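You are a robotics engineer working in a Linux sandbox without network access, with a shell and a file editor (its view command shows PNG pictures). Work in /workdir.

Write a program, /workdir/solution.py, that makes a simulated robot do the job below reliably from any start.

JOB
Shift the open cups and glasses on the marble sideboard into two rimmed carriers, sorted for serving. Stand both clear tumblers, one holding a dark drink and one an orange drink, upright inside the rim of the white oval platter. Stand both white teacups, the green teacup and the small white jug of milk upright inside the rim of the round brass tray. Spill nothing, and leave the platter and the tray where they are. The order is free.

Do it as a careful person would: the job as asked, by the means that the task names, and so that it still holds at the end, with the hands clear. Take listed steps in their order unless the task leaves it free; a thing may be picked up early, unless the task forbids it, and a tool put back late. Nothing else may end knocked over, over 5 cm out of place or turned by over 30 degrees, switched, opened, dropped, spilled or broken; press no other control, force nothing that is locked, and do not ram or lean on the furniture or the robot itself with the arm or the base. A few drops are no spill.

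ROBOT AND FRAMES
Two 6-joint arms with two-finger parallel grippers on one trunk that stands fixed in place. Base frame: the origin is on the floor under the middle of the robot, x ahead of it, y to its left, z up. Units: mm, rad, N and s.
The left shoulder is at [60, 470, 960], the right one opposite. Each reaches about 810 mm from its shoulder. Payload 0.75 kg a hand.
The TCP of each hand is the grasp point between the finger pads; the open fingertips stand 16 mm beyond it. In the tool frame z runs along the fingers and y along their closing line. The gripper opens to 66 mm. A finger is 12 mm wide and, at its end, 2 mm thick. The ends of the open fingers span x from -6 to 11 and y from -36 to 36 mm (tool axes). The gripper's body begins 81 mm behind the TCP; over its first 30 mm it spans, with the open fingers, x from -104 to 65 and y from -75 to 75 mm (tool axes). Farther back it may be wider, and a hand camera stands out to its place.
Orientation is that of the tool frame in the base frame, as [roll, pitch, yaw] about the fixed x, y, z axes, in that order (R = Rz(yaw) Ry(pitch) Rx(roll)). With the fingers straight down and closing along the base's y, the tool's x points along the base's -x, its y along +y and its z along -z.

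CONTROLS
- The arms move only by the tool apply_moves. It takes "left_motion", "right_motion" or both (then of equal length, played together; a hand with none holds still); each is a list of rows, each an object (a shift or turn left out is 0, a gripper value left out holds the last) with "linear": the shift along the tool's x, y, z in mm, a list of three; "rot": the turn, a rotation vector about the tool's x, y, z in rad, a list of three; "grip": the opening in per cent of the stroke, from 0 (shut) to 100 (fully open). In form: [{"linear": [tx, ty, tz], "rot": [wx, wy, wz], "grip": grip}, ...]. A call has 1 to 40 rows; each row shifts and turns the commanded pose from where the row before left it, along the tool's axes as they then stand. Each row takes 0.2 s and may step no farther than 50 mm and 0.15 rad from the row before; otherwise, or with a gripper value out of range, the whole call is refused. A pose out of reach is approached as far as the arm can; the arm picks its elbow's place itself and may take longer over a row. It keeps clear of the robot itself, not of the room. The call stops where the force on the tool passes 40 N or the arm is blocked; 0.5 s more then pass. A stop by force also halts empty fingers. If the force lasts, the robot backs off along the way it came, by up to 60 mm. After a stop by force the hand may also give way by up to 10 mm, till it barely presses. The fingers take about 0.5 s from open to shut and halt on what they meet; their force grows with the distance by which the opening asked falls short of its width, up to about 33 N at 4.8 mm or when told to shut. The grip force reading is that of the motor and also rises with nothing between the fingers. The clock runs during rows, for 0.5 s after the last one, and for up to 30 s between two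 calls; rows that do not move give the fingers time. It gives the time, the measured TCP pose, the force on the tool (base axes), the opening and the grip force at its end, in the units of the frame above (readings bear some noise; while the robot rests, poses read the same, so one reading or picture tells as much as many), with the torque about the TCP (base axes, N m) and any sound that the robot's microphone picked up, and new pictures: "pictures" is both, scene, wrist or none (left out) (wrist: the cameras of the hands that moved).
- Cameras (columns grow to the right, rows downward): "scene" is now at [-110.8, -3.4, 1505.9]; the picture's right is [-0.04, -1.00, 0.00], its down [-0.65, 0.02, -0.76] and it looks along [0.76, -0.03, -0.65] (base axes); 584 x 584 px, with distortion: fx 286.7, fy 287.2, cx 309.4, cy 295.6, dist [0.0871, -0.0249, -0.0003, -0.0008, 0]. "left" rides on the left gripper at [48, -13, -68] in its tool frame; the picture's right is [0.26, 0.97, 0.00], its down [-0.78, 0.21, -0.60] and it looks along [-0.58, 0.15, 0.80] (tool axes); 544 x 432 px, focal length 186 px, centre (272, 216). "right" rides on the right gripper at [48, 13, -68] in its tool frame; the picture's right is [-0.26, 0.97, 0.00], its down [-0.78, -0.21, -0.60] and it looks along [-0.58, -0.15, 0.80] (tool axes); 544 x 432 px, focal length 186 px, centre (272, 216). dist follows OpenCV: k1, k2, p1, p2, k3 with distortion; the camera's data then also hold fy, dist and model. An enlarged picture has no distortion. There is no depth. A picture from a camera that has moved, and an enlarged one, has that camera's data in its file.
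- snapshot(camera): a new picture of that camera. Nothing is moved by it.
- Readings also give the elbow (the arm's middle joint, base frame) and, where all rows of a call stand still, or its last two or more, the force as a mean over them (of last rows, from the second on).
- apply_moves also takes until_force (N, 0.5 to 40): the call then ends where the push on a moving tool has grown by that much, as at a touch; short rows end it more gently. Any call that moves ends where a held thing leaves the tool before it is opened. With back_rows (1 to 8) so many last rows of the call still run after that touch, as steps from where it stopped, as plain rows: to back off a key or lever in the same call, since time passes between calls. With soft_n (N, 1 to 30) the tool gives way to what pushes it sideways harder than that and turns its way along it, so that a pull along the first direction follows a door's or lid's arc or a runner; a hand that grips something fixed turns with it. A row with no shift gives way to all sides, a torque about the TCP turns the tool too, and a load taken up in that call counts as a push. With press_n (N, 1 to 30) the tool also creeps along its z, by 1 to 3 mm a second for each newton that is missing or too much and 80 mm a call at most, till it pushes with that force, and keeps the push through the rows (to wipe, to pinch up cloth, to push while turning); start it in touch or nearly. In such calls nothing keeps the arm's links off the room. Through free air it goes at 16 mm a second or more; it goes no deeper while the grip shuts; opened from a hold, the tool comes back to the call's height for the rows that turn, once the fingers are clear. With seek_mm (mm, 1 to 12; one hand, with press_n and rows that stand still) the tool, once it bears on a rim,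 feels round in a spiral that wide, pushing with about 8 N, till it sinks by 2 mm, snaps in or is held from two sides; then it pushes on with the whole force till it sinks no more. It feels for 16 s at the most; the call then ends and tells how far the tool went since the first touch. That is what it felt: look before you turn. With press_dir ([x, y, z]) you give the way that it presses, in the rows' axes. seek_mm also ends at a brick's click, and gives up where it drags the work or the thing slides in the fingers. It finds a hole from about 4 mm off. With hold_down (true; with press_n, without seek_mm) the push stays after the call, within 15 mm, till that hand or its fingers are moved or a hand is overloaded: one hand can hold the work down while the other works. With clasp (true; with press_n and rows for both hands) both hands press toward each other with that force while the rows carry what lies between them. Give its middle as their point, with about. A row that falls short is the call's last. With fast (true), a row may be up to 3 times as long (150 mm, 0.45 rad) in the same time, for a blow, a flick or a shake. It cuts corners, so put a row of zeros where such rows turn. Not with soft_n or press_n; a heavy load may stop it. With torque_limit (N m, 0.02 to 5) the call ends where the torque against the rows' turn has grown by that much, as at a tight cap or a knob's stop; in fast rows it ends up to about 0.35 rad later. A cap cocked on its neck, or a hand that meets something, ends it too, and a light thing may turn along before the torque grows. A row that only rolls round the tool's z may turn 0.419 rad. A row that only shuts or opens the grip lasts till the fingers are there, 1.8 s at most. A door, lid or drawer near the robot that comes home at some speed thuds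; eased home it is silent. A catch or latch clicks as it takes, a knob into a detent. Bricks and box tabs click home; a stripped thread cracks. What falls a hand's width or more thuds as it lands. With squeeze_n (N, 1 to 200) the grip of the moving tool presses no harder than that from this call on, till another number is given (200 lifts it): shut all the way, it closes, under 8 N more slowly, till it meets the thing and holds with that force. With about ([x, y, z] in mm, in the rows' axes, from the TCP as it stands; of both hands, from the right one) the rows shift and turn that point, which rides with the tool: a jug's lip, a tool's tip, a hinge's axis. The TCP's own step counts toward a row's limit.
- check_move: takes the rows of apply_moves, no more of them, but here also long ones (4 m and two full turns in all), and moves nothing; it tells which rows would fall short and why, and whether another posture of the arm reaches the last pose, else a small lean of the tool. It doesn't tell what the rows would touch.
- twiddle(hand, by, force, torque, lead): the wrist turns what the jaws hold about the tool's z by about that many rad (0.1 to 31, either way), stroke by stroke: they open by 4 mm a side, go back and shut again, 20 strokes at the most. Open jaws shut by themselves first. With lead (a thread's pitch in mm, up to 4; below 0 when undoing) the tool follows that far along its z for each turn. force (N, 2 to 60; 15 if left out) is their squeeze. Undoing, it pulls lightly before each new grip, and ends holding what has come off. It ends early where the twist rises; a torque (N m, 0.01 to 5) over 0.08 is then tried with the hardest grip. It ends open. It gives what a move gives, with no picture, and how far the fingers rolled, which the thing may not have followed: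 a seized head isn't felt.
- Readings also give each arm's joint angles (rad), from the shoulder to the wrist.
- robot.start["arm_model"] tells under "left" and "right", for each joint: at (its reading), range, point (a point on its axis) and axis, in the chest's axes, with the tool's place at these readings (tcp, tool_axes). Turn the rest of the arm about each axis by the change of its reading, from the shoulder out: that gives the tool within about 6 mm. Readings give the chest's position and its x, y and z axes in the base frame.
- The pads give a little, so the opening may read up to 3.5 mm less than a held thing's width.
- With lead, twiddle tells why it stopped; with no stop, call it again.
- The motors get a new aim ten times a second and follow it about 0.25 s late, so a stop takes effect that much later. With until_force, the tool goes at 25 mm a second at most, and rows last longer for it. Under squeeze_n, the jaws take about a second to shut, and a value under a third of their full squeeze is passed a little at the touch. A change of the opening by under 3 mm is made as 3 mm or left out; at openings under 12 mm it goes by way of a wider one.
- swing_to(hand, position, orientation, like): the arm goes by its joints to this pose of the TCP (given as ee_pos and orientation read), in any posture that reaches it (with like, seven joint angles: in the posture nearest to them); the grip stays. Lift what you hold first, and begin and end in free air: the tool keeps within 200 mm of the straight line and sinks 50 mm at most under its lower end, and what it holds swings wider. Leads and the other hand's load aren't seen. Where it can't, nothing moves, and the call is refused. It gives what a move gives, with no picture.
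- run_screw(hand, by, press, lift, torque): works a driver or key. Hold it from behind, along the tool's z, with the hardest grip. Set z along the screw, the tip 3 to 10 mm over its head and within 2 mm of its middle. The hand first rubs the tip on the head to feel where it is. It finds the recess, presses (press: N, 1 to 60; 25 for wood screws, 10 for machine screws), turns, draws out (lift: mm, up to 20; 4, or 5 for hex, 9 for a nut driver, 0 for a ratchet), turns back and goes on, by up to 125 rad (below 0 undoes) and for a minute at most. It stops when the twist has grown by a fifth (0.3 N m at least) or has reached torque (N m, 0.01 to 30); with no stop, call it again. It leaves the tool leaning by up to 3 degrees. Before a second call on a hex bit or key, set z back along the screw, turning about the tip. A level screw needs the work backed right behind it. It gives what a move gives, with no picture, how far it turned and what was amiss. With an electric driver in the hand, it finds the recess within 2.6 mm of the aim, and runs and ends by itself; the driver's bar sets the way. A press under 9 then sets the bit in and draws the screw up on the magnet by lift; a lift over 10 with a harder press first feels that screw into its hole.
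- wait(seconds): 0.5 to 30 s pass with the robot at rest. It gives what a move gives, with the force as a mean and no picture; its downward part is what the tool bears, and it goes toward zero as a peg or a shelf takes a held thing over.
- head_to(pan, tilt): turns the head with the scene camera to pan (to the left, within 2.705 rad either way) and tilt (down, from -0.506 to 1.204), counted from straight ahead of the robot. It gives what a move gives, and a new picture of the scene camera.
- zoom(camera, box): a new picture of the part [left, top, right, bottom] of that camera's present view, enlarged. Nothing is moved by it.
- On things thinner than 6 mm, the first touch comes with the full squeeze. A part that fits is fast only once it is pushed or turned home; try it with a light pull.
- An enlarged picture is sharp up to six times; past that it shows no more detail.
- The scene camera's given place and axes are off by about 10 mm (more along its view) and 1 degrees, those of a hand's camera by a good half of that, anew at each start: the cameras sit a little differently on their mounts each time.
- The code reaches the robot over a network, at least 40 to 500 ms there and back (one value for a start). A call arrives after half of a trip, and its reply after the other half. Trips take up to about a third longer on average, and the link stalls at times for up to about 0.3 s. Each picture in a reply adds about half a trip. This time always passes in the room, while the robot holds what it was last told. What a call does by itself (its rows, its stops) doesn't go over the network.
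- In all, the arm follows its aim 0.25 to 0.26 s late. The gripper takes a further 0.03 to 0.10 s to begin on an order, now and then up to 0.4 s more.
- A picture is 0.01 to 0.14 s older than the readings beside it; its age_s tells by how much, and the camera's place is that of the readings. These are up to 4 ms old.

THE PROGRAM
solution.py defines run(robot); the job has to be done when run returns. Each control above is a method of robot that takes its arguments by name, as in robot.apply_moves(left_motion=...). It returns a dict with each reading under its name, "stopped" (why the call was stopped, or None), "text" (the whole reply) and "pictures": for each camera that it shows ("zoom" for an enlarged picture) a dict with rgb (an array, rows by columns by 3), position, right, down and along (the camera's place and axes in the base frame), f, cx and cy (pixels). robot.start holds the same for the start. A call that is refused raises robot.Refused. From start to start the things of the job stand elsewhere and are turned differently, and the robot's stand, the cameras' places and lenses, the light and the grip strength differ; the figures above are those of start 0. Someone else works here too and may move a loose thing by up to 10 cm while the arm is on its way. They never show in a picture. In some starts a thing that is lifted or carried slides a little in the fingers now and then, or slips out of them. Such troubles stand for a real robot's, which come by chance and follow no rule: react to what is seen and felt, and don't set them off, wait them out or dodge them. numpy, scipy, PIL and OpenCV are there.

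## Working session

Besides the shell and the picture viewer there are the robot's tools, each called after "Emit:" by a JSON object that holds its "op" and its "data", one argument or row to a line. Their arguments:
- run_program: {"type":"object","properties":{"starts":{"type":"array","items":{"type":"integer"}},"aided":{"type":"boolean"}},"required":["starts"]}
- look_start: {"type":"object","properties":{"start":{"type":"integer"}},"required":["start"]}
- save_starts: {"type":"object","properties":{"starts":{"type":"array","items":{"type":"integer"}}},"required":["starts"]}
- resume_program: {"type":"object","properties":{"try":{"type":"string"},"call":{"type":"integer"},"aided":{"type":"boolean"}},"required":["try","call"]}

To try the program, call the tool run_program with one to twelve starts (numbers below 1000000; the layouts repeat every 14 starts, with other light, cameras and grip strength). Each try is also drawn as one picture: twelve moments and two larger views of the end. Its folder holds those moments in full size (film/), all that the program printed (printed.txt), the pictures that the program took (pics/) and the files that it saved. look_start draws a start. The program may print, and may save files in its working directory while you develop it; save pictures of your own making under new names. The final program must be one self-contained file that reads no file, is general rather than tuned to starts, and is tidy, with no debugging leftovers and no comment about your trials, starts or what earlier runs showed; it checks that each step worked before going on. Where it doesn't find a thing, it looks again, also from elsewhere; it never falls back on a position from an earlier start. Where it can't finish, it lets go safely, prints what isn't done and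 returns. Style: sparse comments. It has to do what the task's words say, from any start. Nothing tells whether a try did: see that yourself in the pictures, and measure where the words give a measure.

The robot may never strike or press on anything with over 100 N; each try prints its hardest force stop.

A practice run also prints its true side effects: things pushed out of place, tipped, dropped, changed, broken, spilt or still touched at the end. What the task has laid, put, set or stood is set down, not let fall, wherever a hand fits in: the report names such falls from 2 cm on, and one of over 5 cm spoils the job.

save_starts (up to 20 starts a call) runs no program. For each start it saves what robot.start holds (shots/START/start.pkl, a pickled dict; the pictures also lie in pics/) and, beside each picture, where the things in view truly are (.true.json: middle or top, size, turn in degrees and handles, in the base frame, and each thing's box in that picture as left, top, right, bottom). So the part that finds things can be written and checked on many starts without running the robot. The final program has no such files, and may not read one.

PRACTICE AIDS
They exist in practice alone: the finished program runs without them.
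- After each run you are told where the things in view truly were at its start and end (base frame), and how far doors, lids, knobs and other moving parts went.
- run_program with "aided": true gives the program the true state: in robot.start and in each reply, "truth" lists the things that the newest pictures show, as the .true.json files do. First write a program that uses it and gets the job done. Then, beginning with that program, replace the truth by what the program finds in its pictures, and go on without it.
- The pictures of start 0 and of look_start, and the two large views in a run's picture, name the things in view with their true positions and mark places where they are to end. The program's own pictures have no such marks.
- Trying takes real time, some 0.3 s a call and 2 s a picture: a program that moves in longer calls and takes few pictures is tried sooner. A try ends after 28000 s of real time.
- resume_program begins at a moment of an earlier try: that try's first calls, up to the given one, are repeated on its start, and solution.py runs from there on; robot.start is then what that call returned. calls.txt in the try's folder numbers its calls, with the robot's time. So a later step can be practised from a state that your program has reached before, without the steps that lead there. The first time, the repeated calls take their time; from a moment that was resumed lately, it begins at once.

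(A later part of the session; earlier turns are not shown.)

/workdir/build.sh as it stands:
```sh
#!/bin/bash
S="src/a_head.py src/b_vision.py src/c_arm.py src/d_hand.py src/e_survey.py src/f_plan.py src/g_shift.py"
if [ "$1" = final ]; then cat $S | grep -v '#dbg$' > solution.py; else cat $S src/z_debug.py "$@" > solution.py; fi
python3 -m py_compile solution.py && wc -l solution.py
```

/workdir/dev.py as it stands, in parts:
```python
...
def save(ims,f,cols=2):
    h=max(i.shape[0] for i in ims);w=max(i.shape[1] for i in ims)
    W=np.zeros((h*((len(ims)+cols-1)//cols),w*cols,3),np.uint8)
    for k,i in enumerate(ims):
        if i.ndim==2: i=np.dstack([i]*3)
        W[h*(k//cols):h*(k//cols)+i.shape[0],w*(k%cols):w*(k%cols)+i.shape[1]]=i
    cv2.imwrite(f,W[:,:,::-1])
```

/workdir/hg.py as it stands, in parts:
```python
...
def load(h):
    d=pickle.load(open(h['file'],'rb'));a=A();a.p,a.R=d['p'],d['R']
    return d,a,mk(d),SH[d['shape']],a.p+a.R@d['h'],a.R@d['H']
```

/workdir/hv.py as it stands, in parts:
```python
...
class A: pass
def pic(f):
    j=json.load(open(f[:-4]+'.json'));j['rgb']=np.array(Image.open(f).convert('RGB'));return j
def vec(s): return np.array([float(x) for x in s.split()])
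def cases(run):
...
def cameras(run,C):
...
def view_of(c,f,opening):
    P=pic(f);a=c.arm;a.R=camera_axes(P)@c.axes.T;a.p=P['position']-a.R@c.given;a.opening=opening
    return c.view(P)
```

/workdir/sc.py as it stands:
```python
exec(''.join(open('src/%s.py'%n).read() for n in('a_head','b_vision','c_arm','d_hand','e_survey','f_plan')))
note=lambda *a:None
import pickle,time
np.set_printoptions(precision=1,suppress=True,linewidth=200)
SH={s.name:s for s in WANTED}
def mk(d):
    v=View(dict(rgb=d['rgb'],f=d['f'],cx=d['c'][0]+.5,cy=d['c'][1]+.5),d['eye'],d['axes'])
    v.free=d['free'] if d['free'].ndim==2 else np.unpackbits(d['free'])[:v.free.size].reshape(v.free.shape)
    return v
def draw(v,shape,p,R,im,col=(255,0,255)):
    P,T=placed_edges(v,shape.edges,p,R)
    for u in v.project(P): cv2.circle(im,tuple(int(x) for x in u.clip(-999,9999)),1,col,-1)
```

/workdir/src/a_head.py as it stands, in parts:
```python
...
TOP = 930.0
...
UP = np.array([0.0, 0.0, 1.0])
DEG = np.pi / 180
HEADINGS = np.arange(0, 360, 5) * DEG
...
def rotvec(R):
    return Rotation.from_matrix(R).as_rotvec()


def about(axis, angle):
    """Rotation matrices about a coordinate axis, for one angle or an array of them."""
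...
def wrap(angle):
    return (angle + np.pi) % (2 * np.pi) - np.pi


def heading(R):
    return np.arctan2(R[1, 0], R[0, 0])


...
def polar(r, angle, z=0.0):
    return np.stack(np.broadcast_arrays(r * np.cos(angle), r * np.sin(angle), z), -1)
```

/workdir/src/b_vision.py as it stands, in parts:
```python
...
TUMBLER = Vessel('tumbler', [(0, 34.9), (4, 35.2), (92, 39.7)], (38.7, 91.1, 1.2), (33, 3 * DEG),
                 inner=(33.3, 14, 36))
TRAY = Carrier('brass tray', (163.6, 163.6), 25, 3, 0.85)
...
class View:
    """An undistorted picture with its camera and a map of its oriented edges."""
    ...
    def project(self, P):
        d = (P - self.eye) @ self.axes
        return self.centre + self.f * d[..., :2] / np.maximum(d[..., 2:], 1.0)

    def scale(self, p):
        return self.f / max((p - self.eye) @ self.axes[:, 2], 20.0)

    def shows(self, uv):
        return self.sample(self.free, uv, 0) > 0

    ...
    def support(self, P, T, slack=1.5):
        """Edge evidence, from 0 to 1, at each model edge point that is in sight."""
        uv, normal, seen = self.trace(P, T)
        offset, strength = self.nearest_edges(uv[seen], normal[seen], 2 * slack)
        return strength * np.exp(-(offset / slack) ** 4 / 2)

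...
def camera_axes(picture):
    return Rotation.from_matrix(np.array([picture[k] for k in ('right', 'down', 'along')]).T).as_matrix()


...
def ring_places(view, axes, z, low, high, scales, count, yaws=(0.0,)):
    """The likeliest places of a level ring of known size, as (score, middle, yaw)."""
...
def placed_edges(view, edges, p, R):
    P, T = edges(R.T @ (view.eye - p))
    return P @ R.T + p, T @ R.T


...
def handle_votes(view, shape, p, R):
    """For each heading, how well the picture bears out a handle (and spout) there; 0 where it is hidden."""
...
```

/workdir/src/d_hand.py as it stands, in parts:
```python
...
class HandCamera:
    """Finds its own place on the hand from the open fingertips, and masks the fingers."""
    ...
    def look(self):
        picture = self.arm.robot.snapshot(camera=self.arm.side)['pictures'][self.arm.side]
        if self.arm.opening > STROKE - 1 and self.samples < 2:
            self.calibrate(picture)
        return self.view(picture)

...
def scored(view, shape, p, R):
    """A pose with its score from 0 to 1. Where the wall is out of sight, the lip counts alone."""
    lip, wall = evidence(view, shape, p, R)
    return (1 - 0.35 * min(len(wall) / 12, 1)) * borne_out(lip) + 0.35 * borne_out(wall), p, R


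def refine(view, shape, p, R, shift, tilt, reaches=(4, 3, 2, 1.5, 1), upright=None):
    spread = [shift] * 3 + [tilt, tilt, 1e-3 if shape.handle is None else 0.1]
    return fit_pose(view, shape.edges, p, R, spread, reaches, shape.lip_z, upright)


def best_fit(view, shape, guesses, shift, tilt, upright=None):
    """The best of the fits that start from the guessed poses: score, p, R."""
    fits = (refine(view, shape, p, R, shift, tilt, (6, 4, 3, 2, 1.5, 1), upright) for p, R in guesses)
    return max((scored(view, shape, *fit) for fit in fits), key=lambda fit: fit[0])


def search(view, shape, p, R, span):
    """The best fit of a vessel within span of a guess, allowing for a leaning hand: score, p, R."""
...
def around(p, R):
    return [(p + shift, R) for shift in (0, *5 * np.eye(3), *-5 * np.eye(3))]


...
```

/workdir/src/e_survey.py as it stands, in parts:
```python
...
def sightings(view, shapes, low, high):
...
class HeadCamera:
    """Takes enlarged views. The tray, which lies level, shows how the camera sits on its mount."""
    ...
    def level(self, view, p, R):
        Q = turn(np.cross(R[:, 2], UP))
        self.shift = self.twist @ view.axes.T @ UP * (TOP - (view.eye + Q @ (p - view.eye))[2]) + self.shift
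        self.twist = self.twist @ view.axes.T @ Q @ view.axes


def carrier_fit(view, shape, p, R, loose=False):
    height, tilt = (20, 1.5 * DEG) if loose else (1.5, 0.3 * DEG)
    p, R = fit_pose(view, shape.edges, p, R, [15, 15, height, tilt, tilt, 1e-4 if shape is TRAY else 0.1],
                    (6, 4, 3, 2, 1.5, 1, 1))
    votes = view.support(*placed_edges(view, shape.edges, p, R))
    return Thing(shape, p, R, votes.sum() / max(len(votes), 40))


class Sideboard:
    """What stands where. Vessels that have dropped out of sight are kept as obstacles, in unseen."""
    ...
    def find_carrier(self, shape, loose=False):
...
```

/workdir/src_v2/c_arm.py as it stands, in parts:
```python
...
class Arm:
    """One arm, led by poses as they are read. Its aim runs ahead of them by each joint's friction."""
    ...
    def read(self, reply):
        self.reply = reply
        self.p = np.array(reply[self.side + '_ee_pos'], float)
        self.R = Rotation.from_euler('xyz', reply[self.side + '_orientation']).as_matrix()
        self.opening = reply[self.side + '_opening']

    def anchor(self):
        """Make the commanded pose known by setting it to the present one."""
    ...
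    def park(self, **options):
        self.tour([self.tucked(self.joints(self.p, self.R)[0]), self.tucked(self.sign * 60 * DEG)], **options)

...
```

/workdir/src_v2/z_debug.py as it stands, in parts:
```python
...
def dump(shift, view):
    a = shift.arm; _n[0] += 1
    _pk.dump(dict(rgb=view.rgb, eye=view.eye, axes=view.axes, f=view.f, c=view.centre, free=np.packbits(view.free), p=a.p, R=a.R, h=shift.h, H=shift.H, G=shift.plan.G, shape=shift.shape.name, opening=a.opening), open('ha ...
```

```bash
cd /workdir; cat > hd.py <<'EOF'
exec(open('hv.py').read())
import sys
def truths(start):
    out=[]
    for f in glob.glob(f'shots/{start%14}/pics/000_*.true.json'):
        for t in json.load(open(f))['things']:
            if t['name'] in('teacup','milk jug') and 'centre' in t:
                y=t['yaw']*DEG;p=np.array(t['centre'])-polar({'teacup':13,'milk jug':20}[t['name']],y);p[2]=TOP
                if not any(np.linalg.norm(p-o[1])<3 for o in out): out.append((t['name'],p,y))
    return out
D=[]
runs=sorted(os.path.basename(r) for r in glob.glob('runs/01[47]_*'))
for run in runs[int(sys.argv[1])::2]:
    T=truths(int(run.split('start')[1]))
    try: C=cases(run)
    except Exception as e: print(run,e);continue
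    cams=cameras(run,C);done=[]
    for h in C:
        m=[k for k,t in enumerate(T) if t[0]==h['shape'] and np.linalg.norm(t[1]-h['p'])<45 and k not in done]
        if not m: continue
        view=view_of(cams[h['side']],h['file'],66);sh=SH[h['shape']]
        score,p,R=search(view,sh,h['exp'],about(2,h['yaw']),42)
        D.append(dict(kind='hand',run=run,k=m[0],rgb=view.rgb,eye=view.eye,axes=view.axes,f=view.f,c=view.centre,free=view.free,shape=sh.name,p=p,R=R,yaw=T[m[0]][2],score=score))
        if h['sights']: done.append(m[0])
    first=min(int(os.path.basename(h['file']).split('_')[0]) for h in C)
    zs=sorted(f for f in glob.glob(f'runs/{run}/pics/*_zoom.png') if int(os.path.basename(f).split('_')[0])<first)[-6:]
    best={}
    for f in zs:
        view=View(pic(f))
        for k,(n,p,y) in enumerate(T):
            uv=view.project(p+40*UP)
            if (uv<60).any() or (uv>view.rgb.shape[0]-60).any(): continue
            t=max(sightings(view,[SH[n]],p-40,p+40),key=lambda t:t.score)
            if t.score>best.get(k,(0.44,))[0]: best[k]=(t.score,dict(kind='head',run=run,k=k,rgb=view.rgb,eye=view.eye,axes=view.axes,f=view.f,c=view.centre,free=view.free,shape=n,p=t.p,R=t.R,yaw=y,score=t.score))
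    D+=[b[1] for b in best.values()]
    print(run,len(D),flush=True)
pickle.dump(D,open('/tmp/hd%s.pkl'%sys.argv[1],'wb'))
EOF
python3 -c "
import json
for s in (10,52): print([(t['centre'],t['yaw']) for t in json.load(open(f'shots/{s}/pics/000_scene.true.json'))['things'] if t['name']=='teacup'])"
(python3 - 0 < hd.py > /tmp/o0.txt 2>&1 &  python3 - 1 < hd.py > /tmp/o1.txt 2>&1; wait); cat /tmp/o0.txt /tmp/o1.txt
```

```text
[([463.0, -557.0, 961.0], -86.0), ([410.0, 392.0, 961.0], 90.0), ([530.0, 392.0, 961.0], 90.0)]
[([463.0, -557.0, 961.0], -86.0), ([410.0, 392.0, 961.0], 90.0), ([530.0, 392.0, 961.0], 90.0)]
014_start32 8
014_start40 16
014_start45 24
014_start49 33
017_start52 41
017_start54 48
017_start56 58
017_start58 69
017_start60 77
017_start62 85
014_start36 9
014_start44 17
014_start47 25
014_start51 33
017_start53 41
017_start55 49
017_start57 60
017_start59 70
017_start61 78
017_start63 86
```

```bash
cd /workdir; cat > /tmp/t.py <<'EOF'
exec(open('hv.py').read())
D=pickle.load(open('/tmp/hd0.pkl','rb'))+pickle.load(open('/tmp/hd1.pkl','rb'))
ims=[]
for d in [d for d in D if d['kind']=='hand' and d['shape']=='teacup']:
    view=mk(d);sh=SH[d['shape']];p,R=d['p'],d['R']
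    Q=R@about(2,d['yaw']-heading(R))
    P,T=placed_edges(view,sh.handle_edges,p,Q)
    uv=view.project(P)
    if view.shows(uv).sum()<15: continue
    c=uv[view.shows(uv)].mean(0).astype(int)
    big=cv2.resize(view.rgb,None,fx=2,fy=2,interpolation=cv2.INTER_CUBIC)
    for u in view.project(placed_edges(view,sh.edges,p,Q)[0]): cv2.circle(big,tuple((2*u+.5).astype(int)),1,(255,0,0),-1)
    big=np.pad(big,((200,200),(200,200),(0,0)))
    ims.append(big[2*c[1]+200-110:2*c[1]+200+110,2*c[0]+200-110:2*c[0]+200+110])
print(len(ims));ims=ims[:30]
while len(ims)%6: ims.append(0*ims[0])
Image.fromarray(np.vstack([np.hstack(ims[k:k+6]) for k in range(0,len(ims),6)])).save('/tmp/m.png')
EOF
python3 - < /tmp/t.py
```

```text
26
```

View /tmp/m.png

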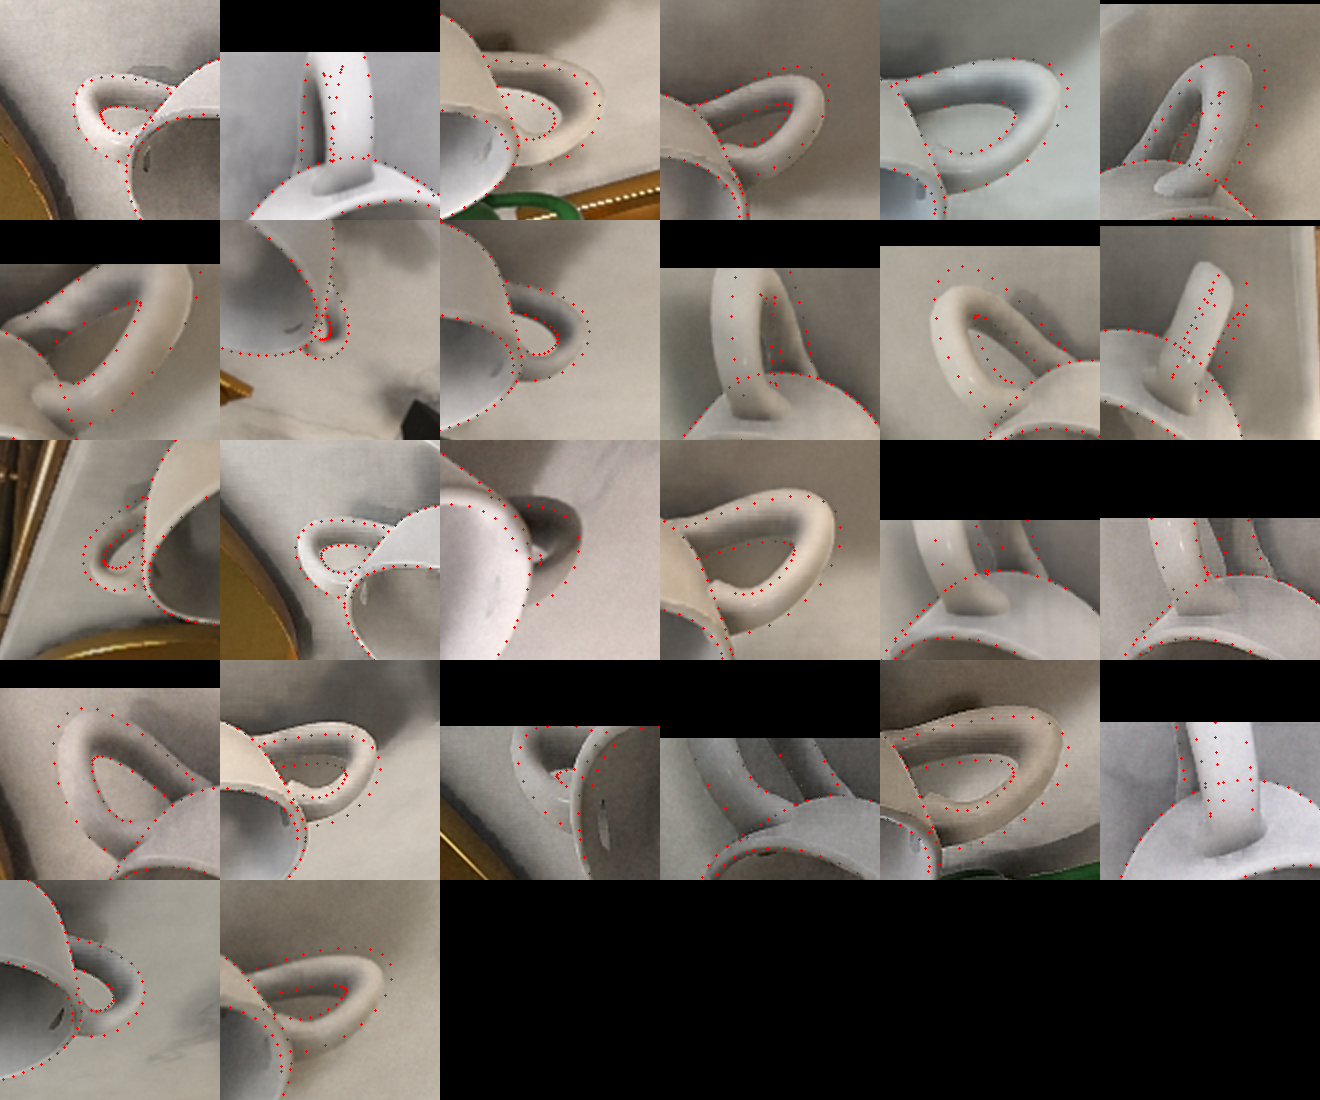

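```bash
cd /workdir; cat > /tmp/t.py <<'EOF'
exec(open('hv.py').read())
import sys
from scipy.ndimage import maximum_filter1d
D=pickle.load(open('/tmp/hd%s.pkl'%sys.argv[1],'rb'))
out=[]
for d in D:
    view=mk(d);sh=SH[d['shape']];p,R=d['p'],d['R']
    res={}
    for sl in(1.2,1.8):
        S=np.zeros((72,3));N=np.zeros((72,3));L=np.zeros(72)
        for i,yaw in enumerate(HEADINGS):
            Q=R@about(2,yaw-heading(R))
            P,T=placed_edges(view,sh.handle_edges,p,Q)
            slack=max(1.5,sl*view.scale(p+Q@sh.loop[1]))
            for j,dz in enumerate((-2.5,0,2.5)):
                s=view.support(P+dz*UP,T,slack);S[i,j]=s.sum();N[i,j]=len(s)
            if sh.spout[0]: L[i]=view.support(*placed_edges(view,sh.lip_edges,p,Q),max(1.5,1.2*view.scale(p))).sum()
        res[sl]=(S,N,L)
    out.append(dict(kind=d['kind'],run=d['run'],k=d['k'],shape=d['shape'],yaw=d['yaw'],old=handle_votes(view,sh,p,R),res=res))
pickle.dump(out,open('/tmp/hv%s.pkl'%sys.argv[1],'wb'))
EOF
(python3 - 0 < /tmp/t.py &  python3 - 1 < /tmp/t.py; wait)
cat > /tmp/t2.py <<'EOF'
exec(open('sc.py').read())
from scipy.ndimage import maximum_filter1d
D=pickle.load(open('/tmp/hv0.pkl','rb'))+pickle.load(open('/tmp/hv1.pkl','rb'))
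def err(v,y): return abs(wrap(HEADINGS[np.argmax(v)]-y))/DEG
def ev(name,f,show=False):
    head={(d['run'],d['k']):f(d) for d in D if d['kind']=='head'}
    e1=np.array([err(f(d),d['yaw']) for d in D if d['kind']=='head'])
    H=[d for d in D if d['kind']=='hand' and (d['run'],d['k']) in head]
    e2=np.array([err(f(d)+head[d['run'],d['k']],d['yaw']) for d in H])
    e0=np.array([err(head[d['run'],d['k']],d['yaw']) for d in H])
    print(name,'head >20:',(e1>20).sum(),'>45',(e1>45).sum(),'of',len(e1),'| both >20',(e2>20).sum(),'>45',(e2>45).sum(),'spoilt',((e2>20)&(e0<=20)).sum(),'of',len(e2))
    if show:
        for d,a,b in zip(H,e0,e2):
            if max(a,b)>20: print('  ',d['run'],d['shape'],round(d['yaw']/DEG),round(a),round(b))
ev('old',lambda d:d['old'],True)
for sl in(1.2,1.8):
  for dz in(0,1):
    for base in(.2,.3,.4):
      for mf in(1,3):
        def f(d):
            S,N,L=d['res'][sl];v=S-base*N
            v=(v.max(1) if dz else v[:,1])+.5*L
            return maximum_filter1d(v,mf,mode='wrap')+.01*v
        ev((sl,dz,base,mf),f)
EOF
python3 - < /tmp/t2.py
```

```text
old head >20: 8 >45 5 of 79 | both >20 4 >45 3 spoilt 2 of 91
   014_start45 teacup 55 20 10
   014_start49 teacup 90 70 0
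   014_start49 teacup -110 45 45
   014_start49 teacup 90 80 50
   017_start52 teacup 90 60 0
   017_start62 teacup 29 24 1
   014_start36 teacup 90 0 80
   014_start47 teacup 90 35 5
   017_start55 milk jug 93 48 7
   017_start59 teacup 55 0 20
(1.2, 0, 0.2, 1) head >20: 3 >45 1 of 79 | both >20 3 >45 1 spoilt 1 of 91
(1.2, 0, 0.2, 3) head >20: 3 >45 1 of 79 | both >20 2 >45 1 spoilt 0 of 91
(1.2, 0, 0.3, 1) head >20: 7 >45 4 of 79 | both >20 3 >45 2 spoilt 2 of 91
(1.2, 0, 0.3, 3) head >20: 7 >45 4 of 79 | both >20 4 >45 2 spoilt 2 of 91
(1.2, 0, 0.4, 1) head >20: 17 >45 11 of 79 | both >20 14 >45 9 spoilt 6 of 91
(1.2, 0, 0.4, 3) head >20: 17 >45 11 of 79 | both >20 10 >45 5 spoilt 2 of 91
(1.2, 1, 0.2, 1) head >20: 6 >45 4 of 79 | both >20 1 >45 0 spoilt 0 of 91
(1.2, 1, 0.2, 3) head >20: 6 >45 4 of 79 | both >20 2 >45 1 spoilt 0 of 91
(1.2, 1, 0.3, 1) head >20: 3 >45 1 of 79 | both >20 2 >45 0 spoilt 1 of 91
(1.2, 1, 0.3, 3) head >20: 3 >45 1 of 79 | both >20 2 >45 0 spoilt 1 of 91
(1.2, 1, 0.4, 1) head >20: 7 >45 4 of 79 | both >20 6 >45 5 spoilt 4 of 91
(1.2, 1, 0.4, 3) head >20: 7 >45 4 of 79 | both >20 4 >45 2 spoilt 1 of 91
(1.8, 0, 0.2, 1) head >20: 3 >45 2 of 79 | both >20 1 >45 0 spoilt 0 of 91
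(1.8, 0, 0.2, 3) head >20: 3 >45 2 of 79 | both >20 2 >45 1 spoilt 1 of 91
(1.8, 0, 0.3, 1) head >20: 3 >45 1 of 79 | both >20 1 >45 0 spoilt 0 of 91
(1.8, 0, 0.3, 3) head >20: 3 >45 1 of 79 | both >20 1 >45 0 spoilt 0 of 91
(1.8, 0, 0.4, 1) head >20: 6 >45 4 of 79 | both >20 2 >45 0 spoilt 2 of 91
(1.8, 0, 0.4, 3) head >20: 6 >45 4 of 79 | both >20 3 >45 1 spoilt 2 of 91
(1.8, 1, 0.2, 1) head >20: 7 >45 5 of 79 | both >20 3 >45 2 spoilt 0 of 91
(1.8, 1, 0.2, 3) head >20: 7 >45 5 of 79 | both >20 3 >45 2 spoilt 0 of 91
(1.8, 1, 0.3, 1) head >20: 3 >45 1 of 79 | both >20 1 >45 0 spoilt 0 of 91
(1.8, 1, 0.3, 3) head >20: 3 >45 1 of 79 | both >20 1 >45 0 spoilt 0 of 91
(1.8, 1, 0.4, 1) head >20: 2 >45 0 of 79 | both >20 2 >45 0 spoilt 1 of 91
(1.8, 1, 0.4, 3) head >20: 2 >45 0 of 79 | both >20 2 >45 0 spoilt 1 of 91
```

```bash
cd /workdir; cat > /tmp/t.py <<'EOF'
exec(open('hv.py').read())
def levelled(run):
    f=sorted(glob.glob(f'runs/{run}/pics/*_zoom.png'))[0];P=pic(f);view=View(P)
    (_,rim,yaw),=ring_places(view,TRAY.axes,TOP+25,(300,-380),(700,380),np.arange(.96,1.05,.02),1)
    found=carrier_fit(view,TRAY,rim-25*UP,np.eye(3),True)
    h=A();h.shift,h.twist=np.zeros(3),np.eye(3);HeadCamera.level(h,view,found.p,found.R)
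    def mkv(f):
        P=pic(f);ax=camera_axes(P);return View(P,P['position']+ax@h.shift,ax@h.twist)
    v=mkv(f);Q=v.axes@view.axes.T
    return mkv,found,v.eye+Q@(found.p-view.eye),v.eye-view.eye
if __name__=='__main__':
  R=[]
  for run in sorted(os.path.basename(r) for r in glob.glob('runs/01[147]_*')):
    s=int(run.split('start')[1])
    T=[t for f in glob.glob(f'shots/{s%14}/pics/000_*.true.json') for t in json.load(open(f))['things'] if t['name']=='brass tray' and 'top' in t][0]
    mkv,found,p,sh=levelled(run)
    L=[l for l in open(f'runs/{run}/log.txt') if l.startswith(('PLAN','hover'))]
    offs={}
    for a,b in zip(L,L[1:]):
        if a.startswith('PLAN') and b.startswith('hover'): offs.setdefault(a.split()[1],vec(re.findall(r'\[(.*?)\]',b)[0]))
    print(run,'raw',found.p-T['top']+[0,0,3],'tilt',rotvec(found.R)/DEG,'lev',(p-T['top'])[:2],'dz',round(sh[2],1),'offs',offs['left'],offs['right'])
    R.append(np.r_[(p-T['top'])[:2],sh[2],rotvec(found.R)[:2]/DEG,offs['left'],offs['right']])
  R=np.array(R);print(R.mean(0),R.std(0));np.set_printoptions(precision=2);print(np.corrcoef(R.T))
  for run,fs,p in(('017_start60',['109','146','167'],[380,-286,930]),):
    mkv=levelled(run)[0]
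    for f in fs:
        view=mkv(f'runs/{run}/pics/{f}_zoom.png');p=np.array(p,float)
        q,Q=refine(view,TUMBLER,p,np.eye(3),5,DEG);b=best_fit(view,TUMBLER,around(p,np.eye(3)),5,DEG)
        print(f,scored(view,TUMBLER,q,Q)[0],q-p,b[0],b[1]-p)
EOF
cp /tmp/t.py lv.py; python3 - < /tmp/t.py
```

```text
011_start30 raw [  9.8 -15.    8.7] tilt [-0.2 -0.7 -0. ] lev [  2.9 -12.9] dz -1.7 offs [-6.1  5.2  0.8] [12.5 11.3  5.7]
011_start32 raw [-15.2  -9.1   8.1] tilt [-0.1 -0.3 -0. ] lev [-17.7  -7.7] dz -5.9 offs [12.8 13.5 -1. ] [25.8 -4.7 -1.2]
011_start33 raw [  9.8 -21.9  -1.7] tilt [-0.2 -0.6 -0. ] lev [  3.8 -20.3] dz 8.1 offs [-13.8  18.   -1.5] [17.  11.2  0.3]
011_start34 raw [-1.4  8.  11.9] tilt [-0.6 -0.4  0. ] lev [-5.1 14. ] dz -8.8 offs [ 8.8 -3.9 -9.7] [  0.4 -28.   -3.8]
011_start36 raw [10.7 -6.3  1.4] tilt [-0.6 -0.1 -0. ] lev [ 9.4 -0.6] dz -1.9 offs [-13.4  -9.5   0.3] [-6.6  8.4 -0.9]
011_start40 raw [  4.7   0.8 -10.1] tilt [-1.1  0.3  0. ] lev [ 7.3 11.5] dz 5.9 offs [ -7.4 -16.8   1.2] [-9.8 -2.  -1.5]
011_start42 raw [  5.8 -15.9   3.4] tilt [-0.3 -0.6  0. ] lev [ -0.2 -12.8] dz 2.8 offs [  9.1 -19.5  10.4] [ 7.4 19.5  0.4]
014_start32 raw [-15.2  -9.1   8.1] tilt [-0.2 -0.3 -0. ] lev [-17.7  -7.6] dz -5.9 offs [13.5 14.1 -0.6] [20.7 -9.5 -3.7]
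014_start36 raw [10.6 -6.5  1.7] tilt [-0.5 -0.   0. ] lev [10.2 -1.1] dz -3.1 offs [-13.6 -10.7   1.9] [-6.3  7.9 -1.1]
014_start40 raw [  5.1   0.8 -10.4] tilt [-1.   0.1  0. ] lev [ 6.6 11.3] dz 7.3 offs [  1.7 -16.3   8. ] [-9.3 -1.8 -1.8]
014_start44 raw [ 0.5 -2.6 14.7] tilt [-0.7 -1.   0. ] lev [-9.3  4.1] dz -6.1 offs [13.   0.2  0.3] [ 9.4 -3.   7. ]
014_start45 raw [-11.4 -11.7  11.8] tilt [-0.8 -0.6  0. ] lev [-17.7  -4. ] dz -6.7 offs [18.3 15.9  7. ] [18.5 -3.2 -0.5]
014_start47 raw [  2.4   7.8 -13.9] tilt [-0.   0.4 -0. ] lev [6.5 7.9] dz 9.4 offs [-5.6 -8.5 -0.9] [ -1.4 -13.5   2.1]
014_start49 raw [ -1.7   8.6 -18.3] tilt [0.  0.4 0. ] lev [2.  8.4] dz 14.9 offs [-0.3  5.8 -1.8] [-9.8  1.5 -0. ]
014_start51 raw [ 7.4 -4.9 -0. ] tilt [-0.3 -0.3 -0. ] lev [ 4.  -1.5] dz 2.7 offs [-4.   3.4 -1.4] [-5.7  5.7 -0.5]
017_start52 raw [-3.6 -5.2 23.9] tilt [ 0.1 -0.7 -0. ] lev [-10.8  -6.6] dz -15.6 offs [8.  7.4 0.1] [10.3  4.9 -4.5]
017_start53 raw [ 10.1 -14.1   6.2] tilt [-0.4 -0.7 -0. ] lev [  2.9 -10.3] dz 0.9 offs [-2.9 20.8 -2.6] [ 4.2 -5.3 -5.6]
017_start54 raw [-29.2   4.4 -12.1] tilt [ 0.6 -0.6  0. ] lev [-35.   -1.3] dz 17.8 offs [25.3  9.9 -0.2] [22.7 -8.8 -2.8]
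017_start55 raw [ 4.9  1.9 -0.4] tilt [-0.5 -0.8  0. ] lev [-3.4  7.2] dz 7.4 offs [  9.7 -12.7   7. ] [  5.3 -12.3  -0.3]
017_start56 raw [ -9.3  -6.7 -14.8] tilt [ 0.3  0.6 -0. ] lev [-3.3 -9.7] dz 8.9 offs [-2.  17.5 -2.5] [11.3 15.8 -0.2]
017_start57 raw [-1.2 -6.1 15.2] tilt [ 0.2 -0.3  0. ] lev [-4.5 -7.8] dz -11.4 offs [-2.8 15.  -4. ] [ 5.4 15.4  1.3]
017_start58 raw [-10.7  -8.    9.8] tilt [-0.9 -0.2  0. ] lev [-12.7   0.6] dz -10.4 offs [15.1  5.8 -0.5] [21.  -4.8  6.2]
017_start59 raw [-10.7 -10.4   4. ] tilt [-0.4  0.1  0. ] lev [-9.4 -6.2] dz -6.4 offs [11.8 14.9  6.4] [12.9  1.6 -1.7]
017_start60 raw [-22.    6.8   3.8] tilt [ 0.5 -0.9 -0. ] lev [-31.3   1.9] dz 7.7 offs [26.6  7.5 -0.3] [ 29.7 -20.1  -0.9]
017_start61 raw [  2.3  10.6 -10.2] tilt [ 0.7  0.2 -0. ] lev [4.3 3.2] dz 9.3 offs [4.5 1.8 5.8] [ 4.7 -7.4  6.3]
017_start62 raw [ 18.7 -17.9 -10.8] tilt [-1.  -0.3 -0. ] lev [15.4 -8.1] dz 13.1 offs [-3.1  9.3 12.1] [-4.5  2.  -0.5]
017_start63 raw [ -5.1 -13.1   8. ] tilt [-0.3 -0.6  0. ] lev [-11.4 -10.4] dz -2.9 offs [ 7.6 27.5  3.3] [15.2 11.5 -0.4]
[-4.2 -2.2  1.1 -0.3 -0.3  4.1  4.3  1.4  7.4 -0.3 -0.1] [12.1  8.5  8.6  0.5  0.4 10.9 12.5  4.7 11.4 11.   3.1]
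[[ 1.    0.07  0.17 -0.41  0.42 -0.89 -0.42  0.2  -0.84  0.36  0.14]
 [ 0.07  1.    0.17 -0.23  0.31  0.12 -0.61 -0.11 -0.47 -0.64  0.04]
 [ 0.17  0.17  1.    0.24  0.29 -0.12 -0.17  0.25 -0.23 -0.08  0.01]
 [-0.41 -0.23  0.24  1.    0.02  0.23  0.35 -0.29  0.4  -0.01  0.04]
 [ 0.42  0.31  0.29  0.02  1.   -0.4  -0.19 -0.04 -0.47  0.09  0.03]
 [-0.89  0.12 -0.12  0.23 -0.4   1.    0.22  0.09  0.69 -0.49 -0.04]
 [-0.42 -0.61 -0.17  0.35 -0.19  0.22  1.   -0.24  0.57  0.13 -0.12]
 [ 0.2  -0.11  0.25 -0.29 -0.04  0.09 -0.24  1.   -0.1   0.24  0.14]
 [-0.84 -0.47 -0.23  0.4  -0.47  0.69  0.57 -0.1   1.   -0.15  0.07]
 [ 0.36 -0.64 -0.08 -0.01  0.09 -0.49  0.13  0.24 -0.15  1.    0.16]
 [ 0.14  0.04  0.01  0.04  0.03 -0.04 -0.12  0.14  0.07  0.16  1.  ]]
109 0.21095833789688223 [1.37 0.77 0.91] 0.5166861281476052 [4.17 8.24 1.06]
146 0.22482539898353732 [1.67 0.83 0.76] 0.5069669153353422 [4.23 7.93 1.36]
167 0.2075088057048211 [1.02 0.8  1.01] 0.5182912742908172 [3.27 8.86 1.78]
```

```bash
cd /workdir; cat > x4.py <<'EOF'

def run(robot):
    arms = [Arm(robot, side) for side in ('left', 'right')]
    board = Sideboard(robot, {arm: HandCamera(arm) for arm in arms})
    for arm in arms:
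        arm.anchor()
        arm.park()
    tray = board.find_carrier(TRAY, loose=True)
    for aside in (0.0, -0.5, 0.5, -0.7, 0.7):
        board.head.look(tray.p, 240, aside)
EOF
./build.sh x4.py
```

```text
1457 solution.py
```

Emit:
{"op": "run_program", "data": {
  "starts": [52,54,56,58,60,62],
  "aided": true
}}

```text
start 52: the program ran to its end; ended at 31 s after 16 calls; force stops 0; side effects: none; picture: runs/019_start52/film.png
truly, at the start (base frame, mm): tumbler middle [614.0, -449.0, 976.0], turned 66.0 degrees; platter top [535.0, -160.0, 936.0], turned 0.0 degrees; tumbler middle [395.0, -346.0, 976.0], turned 100.0 degrees; teacup middle [463.0, -557.0, 961.0], turned -86.0 degrees; brass tray top [520.0, 140.0, 933.0], turned -90.0 degrees; teacup middle [410.0, 392.0, 961.0], turned 90.0 degrees; teacup middle [530.0, 392.0, 961.0], turned 90.0 degrees; milk jug middle [488.0, 622.0, 980.0], turned 79.0 degrees; drawer key middle [365.0, 90.0, 842.0], turned to -0.0 degrees (shut 0.0, open 90.0); candle drawer ring middle [352.0, -645.0, 832.0], turned to 0.0 degrees (shut 0.0, open 120.0); brass tray middle [520.0, 140.0, 943.0], turned -90.0 degrees; silk daisy middle [547.0, 407.0, 1181.0], turned -90.0 degrees; silk marigold middle [588.0, 369.0, 1181.0], turned -90.0 degrees; silk marigold middle [570.0, 394.0, 1212.0], turned -90.0 degrees; silk marigold middle [609.0, 358.0, 1205.0], turned -90.0 degrees; serving platter middle [535.0, -160.0, 944.0], turned 0.0 degrees
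truly, at the end (base frame, mm): platter top [535.0, -160.0, 936.0], turned 0.0 degrees; teacup middle [463.0, -557.0, 961.0], turned -86.0 degrees; brass tray top [520.0, 140.0, 933.0], turned -90.0 degrees; teacup middle [410.0, 392.0, 961.0], turned 90.0 degrees; teacup middle [530.0, 392.0, 961.0], turned 90.0 degrees; milk jug middle [488.0, 622.0, 980.0], turned 79.0 degrees; candle drawer ring middle [352.0, -645.0, 832.0], turned to 0.0 degrees (shut 0.0, open 120.0); silk marigold middle [551.0, 531.0, 1183.0], turned -90.0 degrees; silk marigold middle [546.0, 459.0, 1181.0], turned -90.0 degrees; linen drawer ring middle [352.0, 845.0, 832.0], turned to 0.0 degrees (shut 0.0, open 120.0); silk marigold middle [545.0, 486.0, 1219.0], turned -90.0 degrees; silk marigold middle [583.0, 564.0, 1183.0], turned -90.0 degrees; silk marigold middle [572.0, 537.0, 1217.0], turned -90.0 degrees; silk daisy middle [547.0, 407.0, 1181.0], turned -90.0 degrees; silver drawer ring middle [352.0, 385.0, 832.0], turned to 0.0 degrees (shut 0.0, open 120.0)
truly, parts that move: drawer key turns from 0 (shut) to 90 (open) degrees: -0 at the start, -0 to -0 on the way, -0 at the end; candle drawer ring turns from 0 (shut) to 120 (open) degrees: 0 at the start, 0 to 0 on the way, 0 at the end; linen drawer ring turns from 0 (shut) to 120 (open) degrees: 0 at the start, 0 to 0 on the way, 0 at the end; silver drawer ring turns from 0 (shut) to 120 (open) degrees: 0 at the start, 0 to 0 on the way, 0 at the end

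start 54: the program ran to its end; ended at 31 s after 16 calls; force stops 0; side effects: none; picture: runs/019_start54/film.png
truly, at the start (base frame, mm): tumbler middle [449.0, -464.0, 976.0], turned -84.0 degrees; platter top [435.0, -210.0, 936.0], turned 0.0 degrees; tumbler middle [336.0, -440.0, 976.0], turned 143.0 degrees; teacup middle [404.0, -588.0, 961.0], turned -149.0 degrees; brass tray top [420.0, 90.0, 933.0], turned -90.0 degrees; teacup middle [302.0, 349.0, 961.0], turned 149.0 degrees; teacup middle [430.0, 342.0, 961.0], turned 90.0 degrees; milk jug middle [304.0, 576.0, 980.0], turned 100.0 degrees; brass tray middle [420.0, 90.0, 943.0], turned -90.0 degrees; silk marigold middle [488.0, 319.0, 1181.0], turned -90.0 degrees; silk daisy middle [447.0, 357.0, 1181.0], turned -90.0 degrees; candle drawer ring middle [252.0, -695.0, 832.0], turned to 0.0 degrees (shut 0.0, open 120.0); silk marigold middle [509.0, 308.0, 1205.0], turned -90.0 degrees; drawer key middle [265.0, 40.0, 842.0], turned to -0.0 degrees (shut 0.0, open 90.0); silk marigold middle [470.0, 344.0, 1212.0], turned -90.0 degrees; silk daisy middle [544.0, 312.0, 1183.0], turned -90.0 degrees
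truly, at the end (base frame, mm): platter top [435.0, -210.0, 936.0], turned 0.0 degrees; teacup middle [404.0, -588.0, 961.0], turned -149.0 degrees; brass tray top [420.0, 90.0, 933.0], turned -90.0 degrees; teacup middle [302.0, 349.0, 961.0], turned 149.0 degrees; teacup middle [430.0, 342.0, 961.0], turned 90.0 degrees; milk jug middle [304.0, 576.0, 980.0], turned 100.0 degrees; silk marigold middle [451.0, 481.0, 1183.0], turned -90.0 degrees; candle drawer ring middle [252.0, -695.0, 832.0], turned to 0.0 degrees (shut 0.0, open 120.0); silk marigold middle [483.0, 514.0, 1183.0], turned -90.0 degrees; linen drawer ring middle [252.0, 795.0, 832.0], turned to 0.0 degrees (shut 0.0, open 120.0); silk marigold middle [446.0, 409.0, 1181.0], turned -90.0 degrees; silk marigold middle [472.0, 487.0, 1217.0], turned -90.0 degrees; silk marigold middle [445.0, 436.0, 1219.0], turned -90.0 degrees; silk daisy middle [447.0, 357.0, 1181.0], turned -90.0 degrees; silk marigold middle [517.0, 517.0, 1213.0], turned -90.0 degrees; silk marigold middle [494.0, 456.0, 1243.0], turned -90.0 degrees
truly, parts that move: candle drawer ring turns from 0 (shut) to 120 (open) degrees: 0 at the start, 0 to 0 on the way, 0 at the end; drawer key turns from 0 (shut) to 90 (open) degrees: -0 at the start, -0 to -0 on the way, -0 at the end; linen drawer ring turns from 0 (shut) to 120 (open) degrees: 0 at the start, 0 to 0 on the way, 0 at the end; silver drawer ring turns from 0 (shut) to 120 (open) degrees: 0 at the start, 0 to 0 on the way, 0 at the end

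start 56: the program ran to its end; ended at 27 s after 16 calls; force stops 0; side effects: none; picture: runs/019_start56/film.png
truly, at the start (base frame, mm): tumbler middle [588.0, -481.0, 976.0], turned 116.0 degrees; platter top [535.0, -210.0, 936.0], turned 0.0 degrees; tumbler middle [389.0, -412.0, 976.0], turned -61.0 degrees; teacup middle [423.0, -550.0, 961.0], turned 83.0 degrees; brass tray top [520.0, 90.0, 933.0], turned -90.0 degrees; teacup middle [389.0, 342.0, 961.0], turned 88.0 degrees; teacup middle [530.0, 342.0, 961.0], turned 90.0 degrees; milk jug middle [434.0, 552.0, 980.0], turned -101.0 degrees; drawer key middle [365.0, 40.0, 842.0], turned to -0.0 degrees (shut 0.0, open 90.0); brass tray middle [520.0, 90.0, 943.0], turned -90.0 degrees; candle drawer ring middle [352.0, -695.0, 832.0], turned to 0.0 degrees (shut 0.0, open 120.0); silk daisy middle [547.0, 357.0, 1181.0], turned -90.0 degrees; silk marigold middle [588.0, 319.0, 1181.0], turned -90.0 degrees; silk marigold middle [570.0, 344.0, 1212.0], turned -90.0 degrees; silk marigold middle [609.0, 308.0, 1205.0], turned -90.0 degrees; silk marigold middle [546.0, 409.0, 1181.0], turned -90.0 degrees
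truly, at the end (base frame, mm): teacup middle [423.0, -550.0, 961.0], turned 83.0 degrees; brass tray top [520.0, 90.0, 933.0], turned -90.0 degrees; teacup middle [389.0, 342.0, 961.0], turned 88.0 degrees; teacup middle [530.0, 342.0, 961.0], turned 90.0 degrees; milk jug middle [434.0, 552.0, 980.0], turned -101.0 degrees; candle drawer ring middle [352.0, -695.0, 832.0], turned to 0.0 degrees (shut 0.0, open 120.0); linen drawer ring middle [352.0, 795.0, 832.0], turned to 0.0 degrees (shut 0.0, open 120.0); silk marigold middle [551.0, 481.0, 1183.0], turned -90.0 degrees; silk marigold middle [546.0, 409.0, 1181.0], turned -90.0 degrees; silk marigold middle [583.0, 514.0, 1183.0], turned -90.0 degrees; silk marigold middle [545.0, 436.0, 1219.0], turned -90.0 degrees; silk marigold middle [572.0, 487.0, 1217.0], turned -90.0 degrees
truly, parts that move: drawer key turns from 0 (shut) to 90 (open) degrees: -0 at the start, -0 to -0 on the way, -0 at the end; candle drawer ring turns from 0 (shut) to 120 (open) degrees: 0 at the start, 0 to 0 on the way, 0 at the end; linen drawer ring turns from 0 (shut) to 120 (open) degrees: 0 at the start, 0 to 0 on the way, 0 at the end

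start 58: the program ran to its end; ended at 26 s after 16 calls; force stops 0; side effects: none; picture: runs/019_start58/film.png
truly, at the start (base frame, mm): tumbler middle [570.0, -397.0, 976.0], turned 86.0 degrees; platter top [535.0, -110.0, 936.0], turned 0.0 degrees; tumbler middle [457.0, -359.0, 976.0], turned -122.0 degrees; teacup middle [541.0, -496.0, 961.0], turned -180.0 degrees; brass tray top [520.0, 190.0, 933.0], turned -90.0 degrees; teacup middle [399.0, 458.0, 961.0], turned -134.0 degrees; teacup middle [530.0, 442.0, 961.0], turned 90.0 degrees; milk jug middle [430.0, 651.0, 980.0], turned -16.0 degrees; candle drawer ring middle [352.0, -595.0, 832.0], turned to 0.0 degrees (shut 0.0, open 120.0); drawer key middle [365.0, 140.0, 842.0], turned to -0.0 degrees (shut 0.0, open 90.0); brass tray middle [520.0, 190.0, 943.0], turned -90.0 degrees; silk daisy middle [547.0, 457.0, 1181.0], turned -90.0 degrees; silk marigold middle [588.0, 419.0, 1181.0], turned -90.0 degrees; silver drawer ring middle [352.0, -135.0, 832.0], turned to 0.0 degrees (shut 0.0, open 120.0); serving platter middle [535.0, -110.0, 944.0], turned 0.0 degrees; silk marigold middle [570.0, 444.0, 1212.0], turned -90.0 degrees
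truly, at the end (base frame, mm): platter top [535.0, -110.0, 936.0], turned 0.0 degrees; brass tray top [520.0, 190.0, 933.0], turned -90.0 degrees; teacup middle [399.0, 458.0, 961.0], turned -134.0 degrees; teacup middle [530.0, 442.0, 961.0], turned 90.0 degrees; milk jug middle [430.0, 651.0, 980.0], turned -16.0 degrees; candle drawer ring middle [352.0, -595.0, 832.0], turned to 0.0 degrees (shut 0.0, open 120.0); silk marigold middle [551.0, 581.0, 1183.0], turned -90.0 degrees; silk marigold middle [546.0, 509.0, 1181.0], turned -90.0 degrees; silk marigold middle [545.0, 536.0, 1219.0], turned -90.0 degrees; silk daisy middle [547.0, 457.0, 1181.0], turned -90.0 degrees; silver drawer ring middle [352.0, 435.0, 832.0], turned to 0.0 degrees (shut 0.0, open 120.0); silk marigold middle [583.0, 614.0, 1183.0], turned -90.0 degrees; silk marigold middle [572.0, 587.0, 1217.0], turned -90.0 degrees; linen drawer ring middle [352.0, 895.0, 832.0], turned to 0.0 degrees (shut 0.0, open 120.0)
truly, parts that move: candle drawer ring turns from 0 (shut) to 120 (open) degrees: 0 at the start, 0 to 0 on the way, 0 at the end; drawer key turns from 0 (shut) to 90 (open) degrees: -0 at the start, -0 to -0 on the way, -0 at the end; silver drawer ring turns from 0 (shut) to 120 (open) degrees: 0 at the start, 0 to 0 on the way, 0 at the end; linen drawer ring turns from 0 (shut) to 120 (open) degrees: 0 at the start, 0 to 0 on the way, 0 at the end

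start 60: the program ran to its end; ended at 25 s after 15 calls; force stops 0; side effects: none; picture: runs/019_start60/film.png
truly, at the start (base frame, mm): tumbler middle [555.0, -324.0, 976.0], turned 42.0 degrees; platter top [535.0, -110.0, 936.0], turned 0.0 degrees; tumbler middle [410.0, -290.0, 976.0], turned -90.0 degrees; teacup middle [394.0, -406.0, 961.0], turned -95.0 degrees; brass tray top [520.0, 190.0, 933.0], turned -90.0 degrees; teacup middle [379.0, 436.0, 961.0], turned -89.0 degrees; teacup middle [530.0, 442.0, 961.0], turned 90.0 degrees; milk jug middle [464.0, 651.0, 980.0], turned -172.0 degrees; brass tray middle [520.0, 190.0, 943.0], turned -90.0 degrees; candle drawer ring middle [352.0, -595.0, 832.0], turned to 0.0 degrees (shut 0.0, open 120.0); drawer key middle [365.0, 140.0, 842.0], turned to -0.0 degrees (shut 0.0, open 90.0); silk daisy middle [547.0, 457.0, 1181.0], turned -90.0 degrees; silk marigold middle [588.0, 419.0, 1181.0], turned -90.0 degrees; silk marigold middle [570.0, 444.0, 1212.0], turned -90.0 degrees; silk marigold middle [609.0, 408.0, 1205.0], turned -90.0 degrees; candle drawer middle [584.0, -595.0, 818.0], slid to 0.0 (shut 0.0, open 400.0)
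truly, at the end (base frame, mm): platter top [535.0, -110.0, 936.0], turned 0.0 degrees; tumbler middle [410.0, -290.0, 976.0], turned -90.0 degrees; brass tray top [520.0, 190.0, 933.0], turned -90.0 degrees; teacup middle [379.0, 436.0, 961.0], turned -89.0 degrees; teacup middle [530.0, 442.0, 961.0], turned 90.0 degrees; milk jug middle [464.0, 651.0, 980.0], turned -172.0 degrees; candle drawer ring middle [352.0, -595.0, 832.0], turned to 0.0 degrees (shut 0.0, open 120.0); silk marigold middle [551.0, 581.0, 1183.0], turned -90.0 degrees; silk marigold middle [546.0, 509.0, 1181.0], turned -90.0 degrees; silk marigold middle [545.0, 536.0, 1219.0], turned -90.0 degrees; silk daisy middle [547.0, 457.0, 1181.0], turned -90.0 degrees; silver drawer ring middle [352.0, 435.0, 832.0], turned to 0.0 degrees (shut 0.0, open 120.0); silk marigold middle [583.0, 614.0, 1183.0], turned -90.0 degrees; silk marigold middle [572.0, 587.0, 1217.0], turned -90.0 degrees; linen drawer ring middle [352.0, 895.0, 832.0], turned to 0.0 degrees (shut 0.0, open 120.0)
truly, parts that move: candle drawer ring turns from 0 (shut) to 120 (open) degrees: 0 at the start, 0 to 0 on the way, 0 at the end; drawer key turns from 0 (shut) to 90 (open) degrees: -0 at the start, -0 to -0 on the way, -0 at the end; candle drawer slides from 0 (shut) to 400 (open) mm: 0 at the start, 0 to 0 on the way, 0 at the end; silver drawer ring turns from 0 (shut) to 120 (open) degrees: 0 at the start, 0 to 0 on the way, 0 at the end; linen drawer ring turns from 0 (shut) to 120 (open) degrees: 0 at the start, 0 to 0 on the way, 0 at the end

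start 62: the program ran to its end; ended at 28 s after 16 calls; force stops 0; side effects: none; picture: runs/019_start62/film.png
truly, at the start (base frame, mm): tumbler middle [566.0, -489.0, 976.0], turned 89.0 degrees; platter top [535.0, -210.0, 936.0], turned 0.0 degrees; tumbler middle [382.0, -408.0, 976.0], turned 175.0 degrees; teacup middle [396.0, -633.0, 961.0], turned 30.0 degrees; brass tray top [520.0, 90.0, 933.0], turned -90.0 degrees; teacup middle [398.0, 332.0, 961.0], turned 29.0 degrees; teacup middle [530.0, 342.0, 961.0], turned 90.0 degrees; milk jug middle [453.0, 531.0, 980.0], turned 90.0 degrees; drawer key middle [365.0, 40.0, 842.0], turned to -0.0 degrees (shut 0.0, open 90.0); candle drawer ring middle [352.0, -695.0, 832.0], turned to 0.0 degrees (shut 0.0, open 120.0); brass tray middle [520.0, 90.0, 943.0], turned -90.0 degrees; silk daisy middle [547.0, 357.0, 1181.0], turned -90.0 degrees; silk marigold middle [588.0, 319.0, 1181.0], turned -90.0 degrees; silk marigold middle [570.0, 344.0, 1212.0], turned -90.0 degrees; silk marigold middle [609.0, 308.0, 1205.0], turned -90.0 degrees; silk marigold middle [546.0, 409.0, 1181.0], turned -90.0 degrees
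truly, at the end (base frame, mm): platter top [535.0, -210.0, 936.0], turned 0.0 degrees; teacup middle [396.0, -633.0, 961.0], turned 30.0 degrees; brass tray top [520.0, 90.0, 933.0], turned -90.0 degrees; teacup middle [398.0, 332.0, 961.0], turned 29.0 degrees; teacup middle [530.0, 342.0, 961.0], turned 90.0 degrees; milk jug middle [453.0, 531.0, 980.0], turned 90.0 degrees; candle drawer ring middle [352.0, -695.0, 832.0], turned to 0.0 degrees (shut 0.0, open 120.0); linen drawer ring middle [352.0, 795.0, 832.0], turned to 0.0 degrees (shut 0.0, open 120.0); silk marigold middle [551.0, 481.0, 1183.0], turned -90.0 degrees; silk marigold middle [546.0, 409.0, 1181.0], turned -90.0 degrees; silk marigold middle [583.0, 514.0, 1183.0], turned -90.0 degrees; silk marigold middle [545.0, 436.0, 1219.0], turned -90.0 degrees; silk marigold middle [572.0, 487.0, 1217.0], turned -90.0 degrees
truly, parts that move: drawer key turns from 0 (shut) to 90 (open) degrees: -0 at the start, -0 to -0 on the way, -0 at the end; candle drawer ring turns from 0 (shut) to 120 (open) degrees: 0 at the start, 0 to 0 on the way, 0 at the end; silver drawer ring turns from 0 (shut) to 120 (open) degrees: 0 at the start, 0 to 0 on the way, 0 at the end; linen drawer ring turns from 0 (shut) to 120 (open) degrees: 0 at the start, 0 to 0 on the way, 0 at the end
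```

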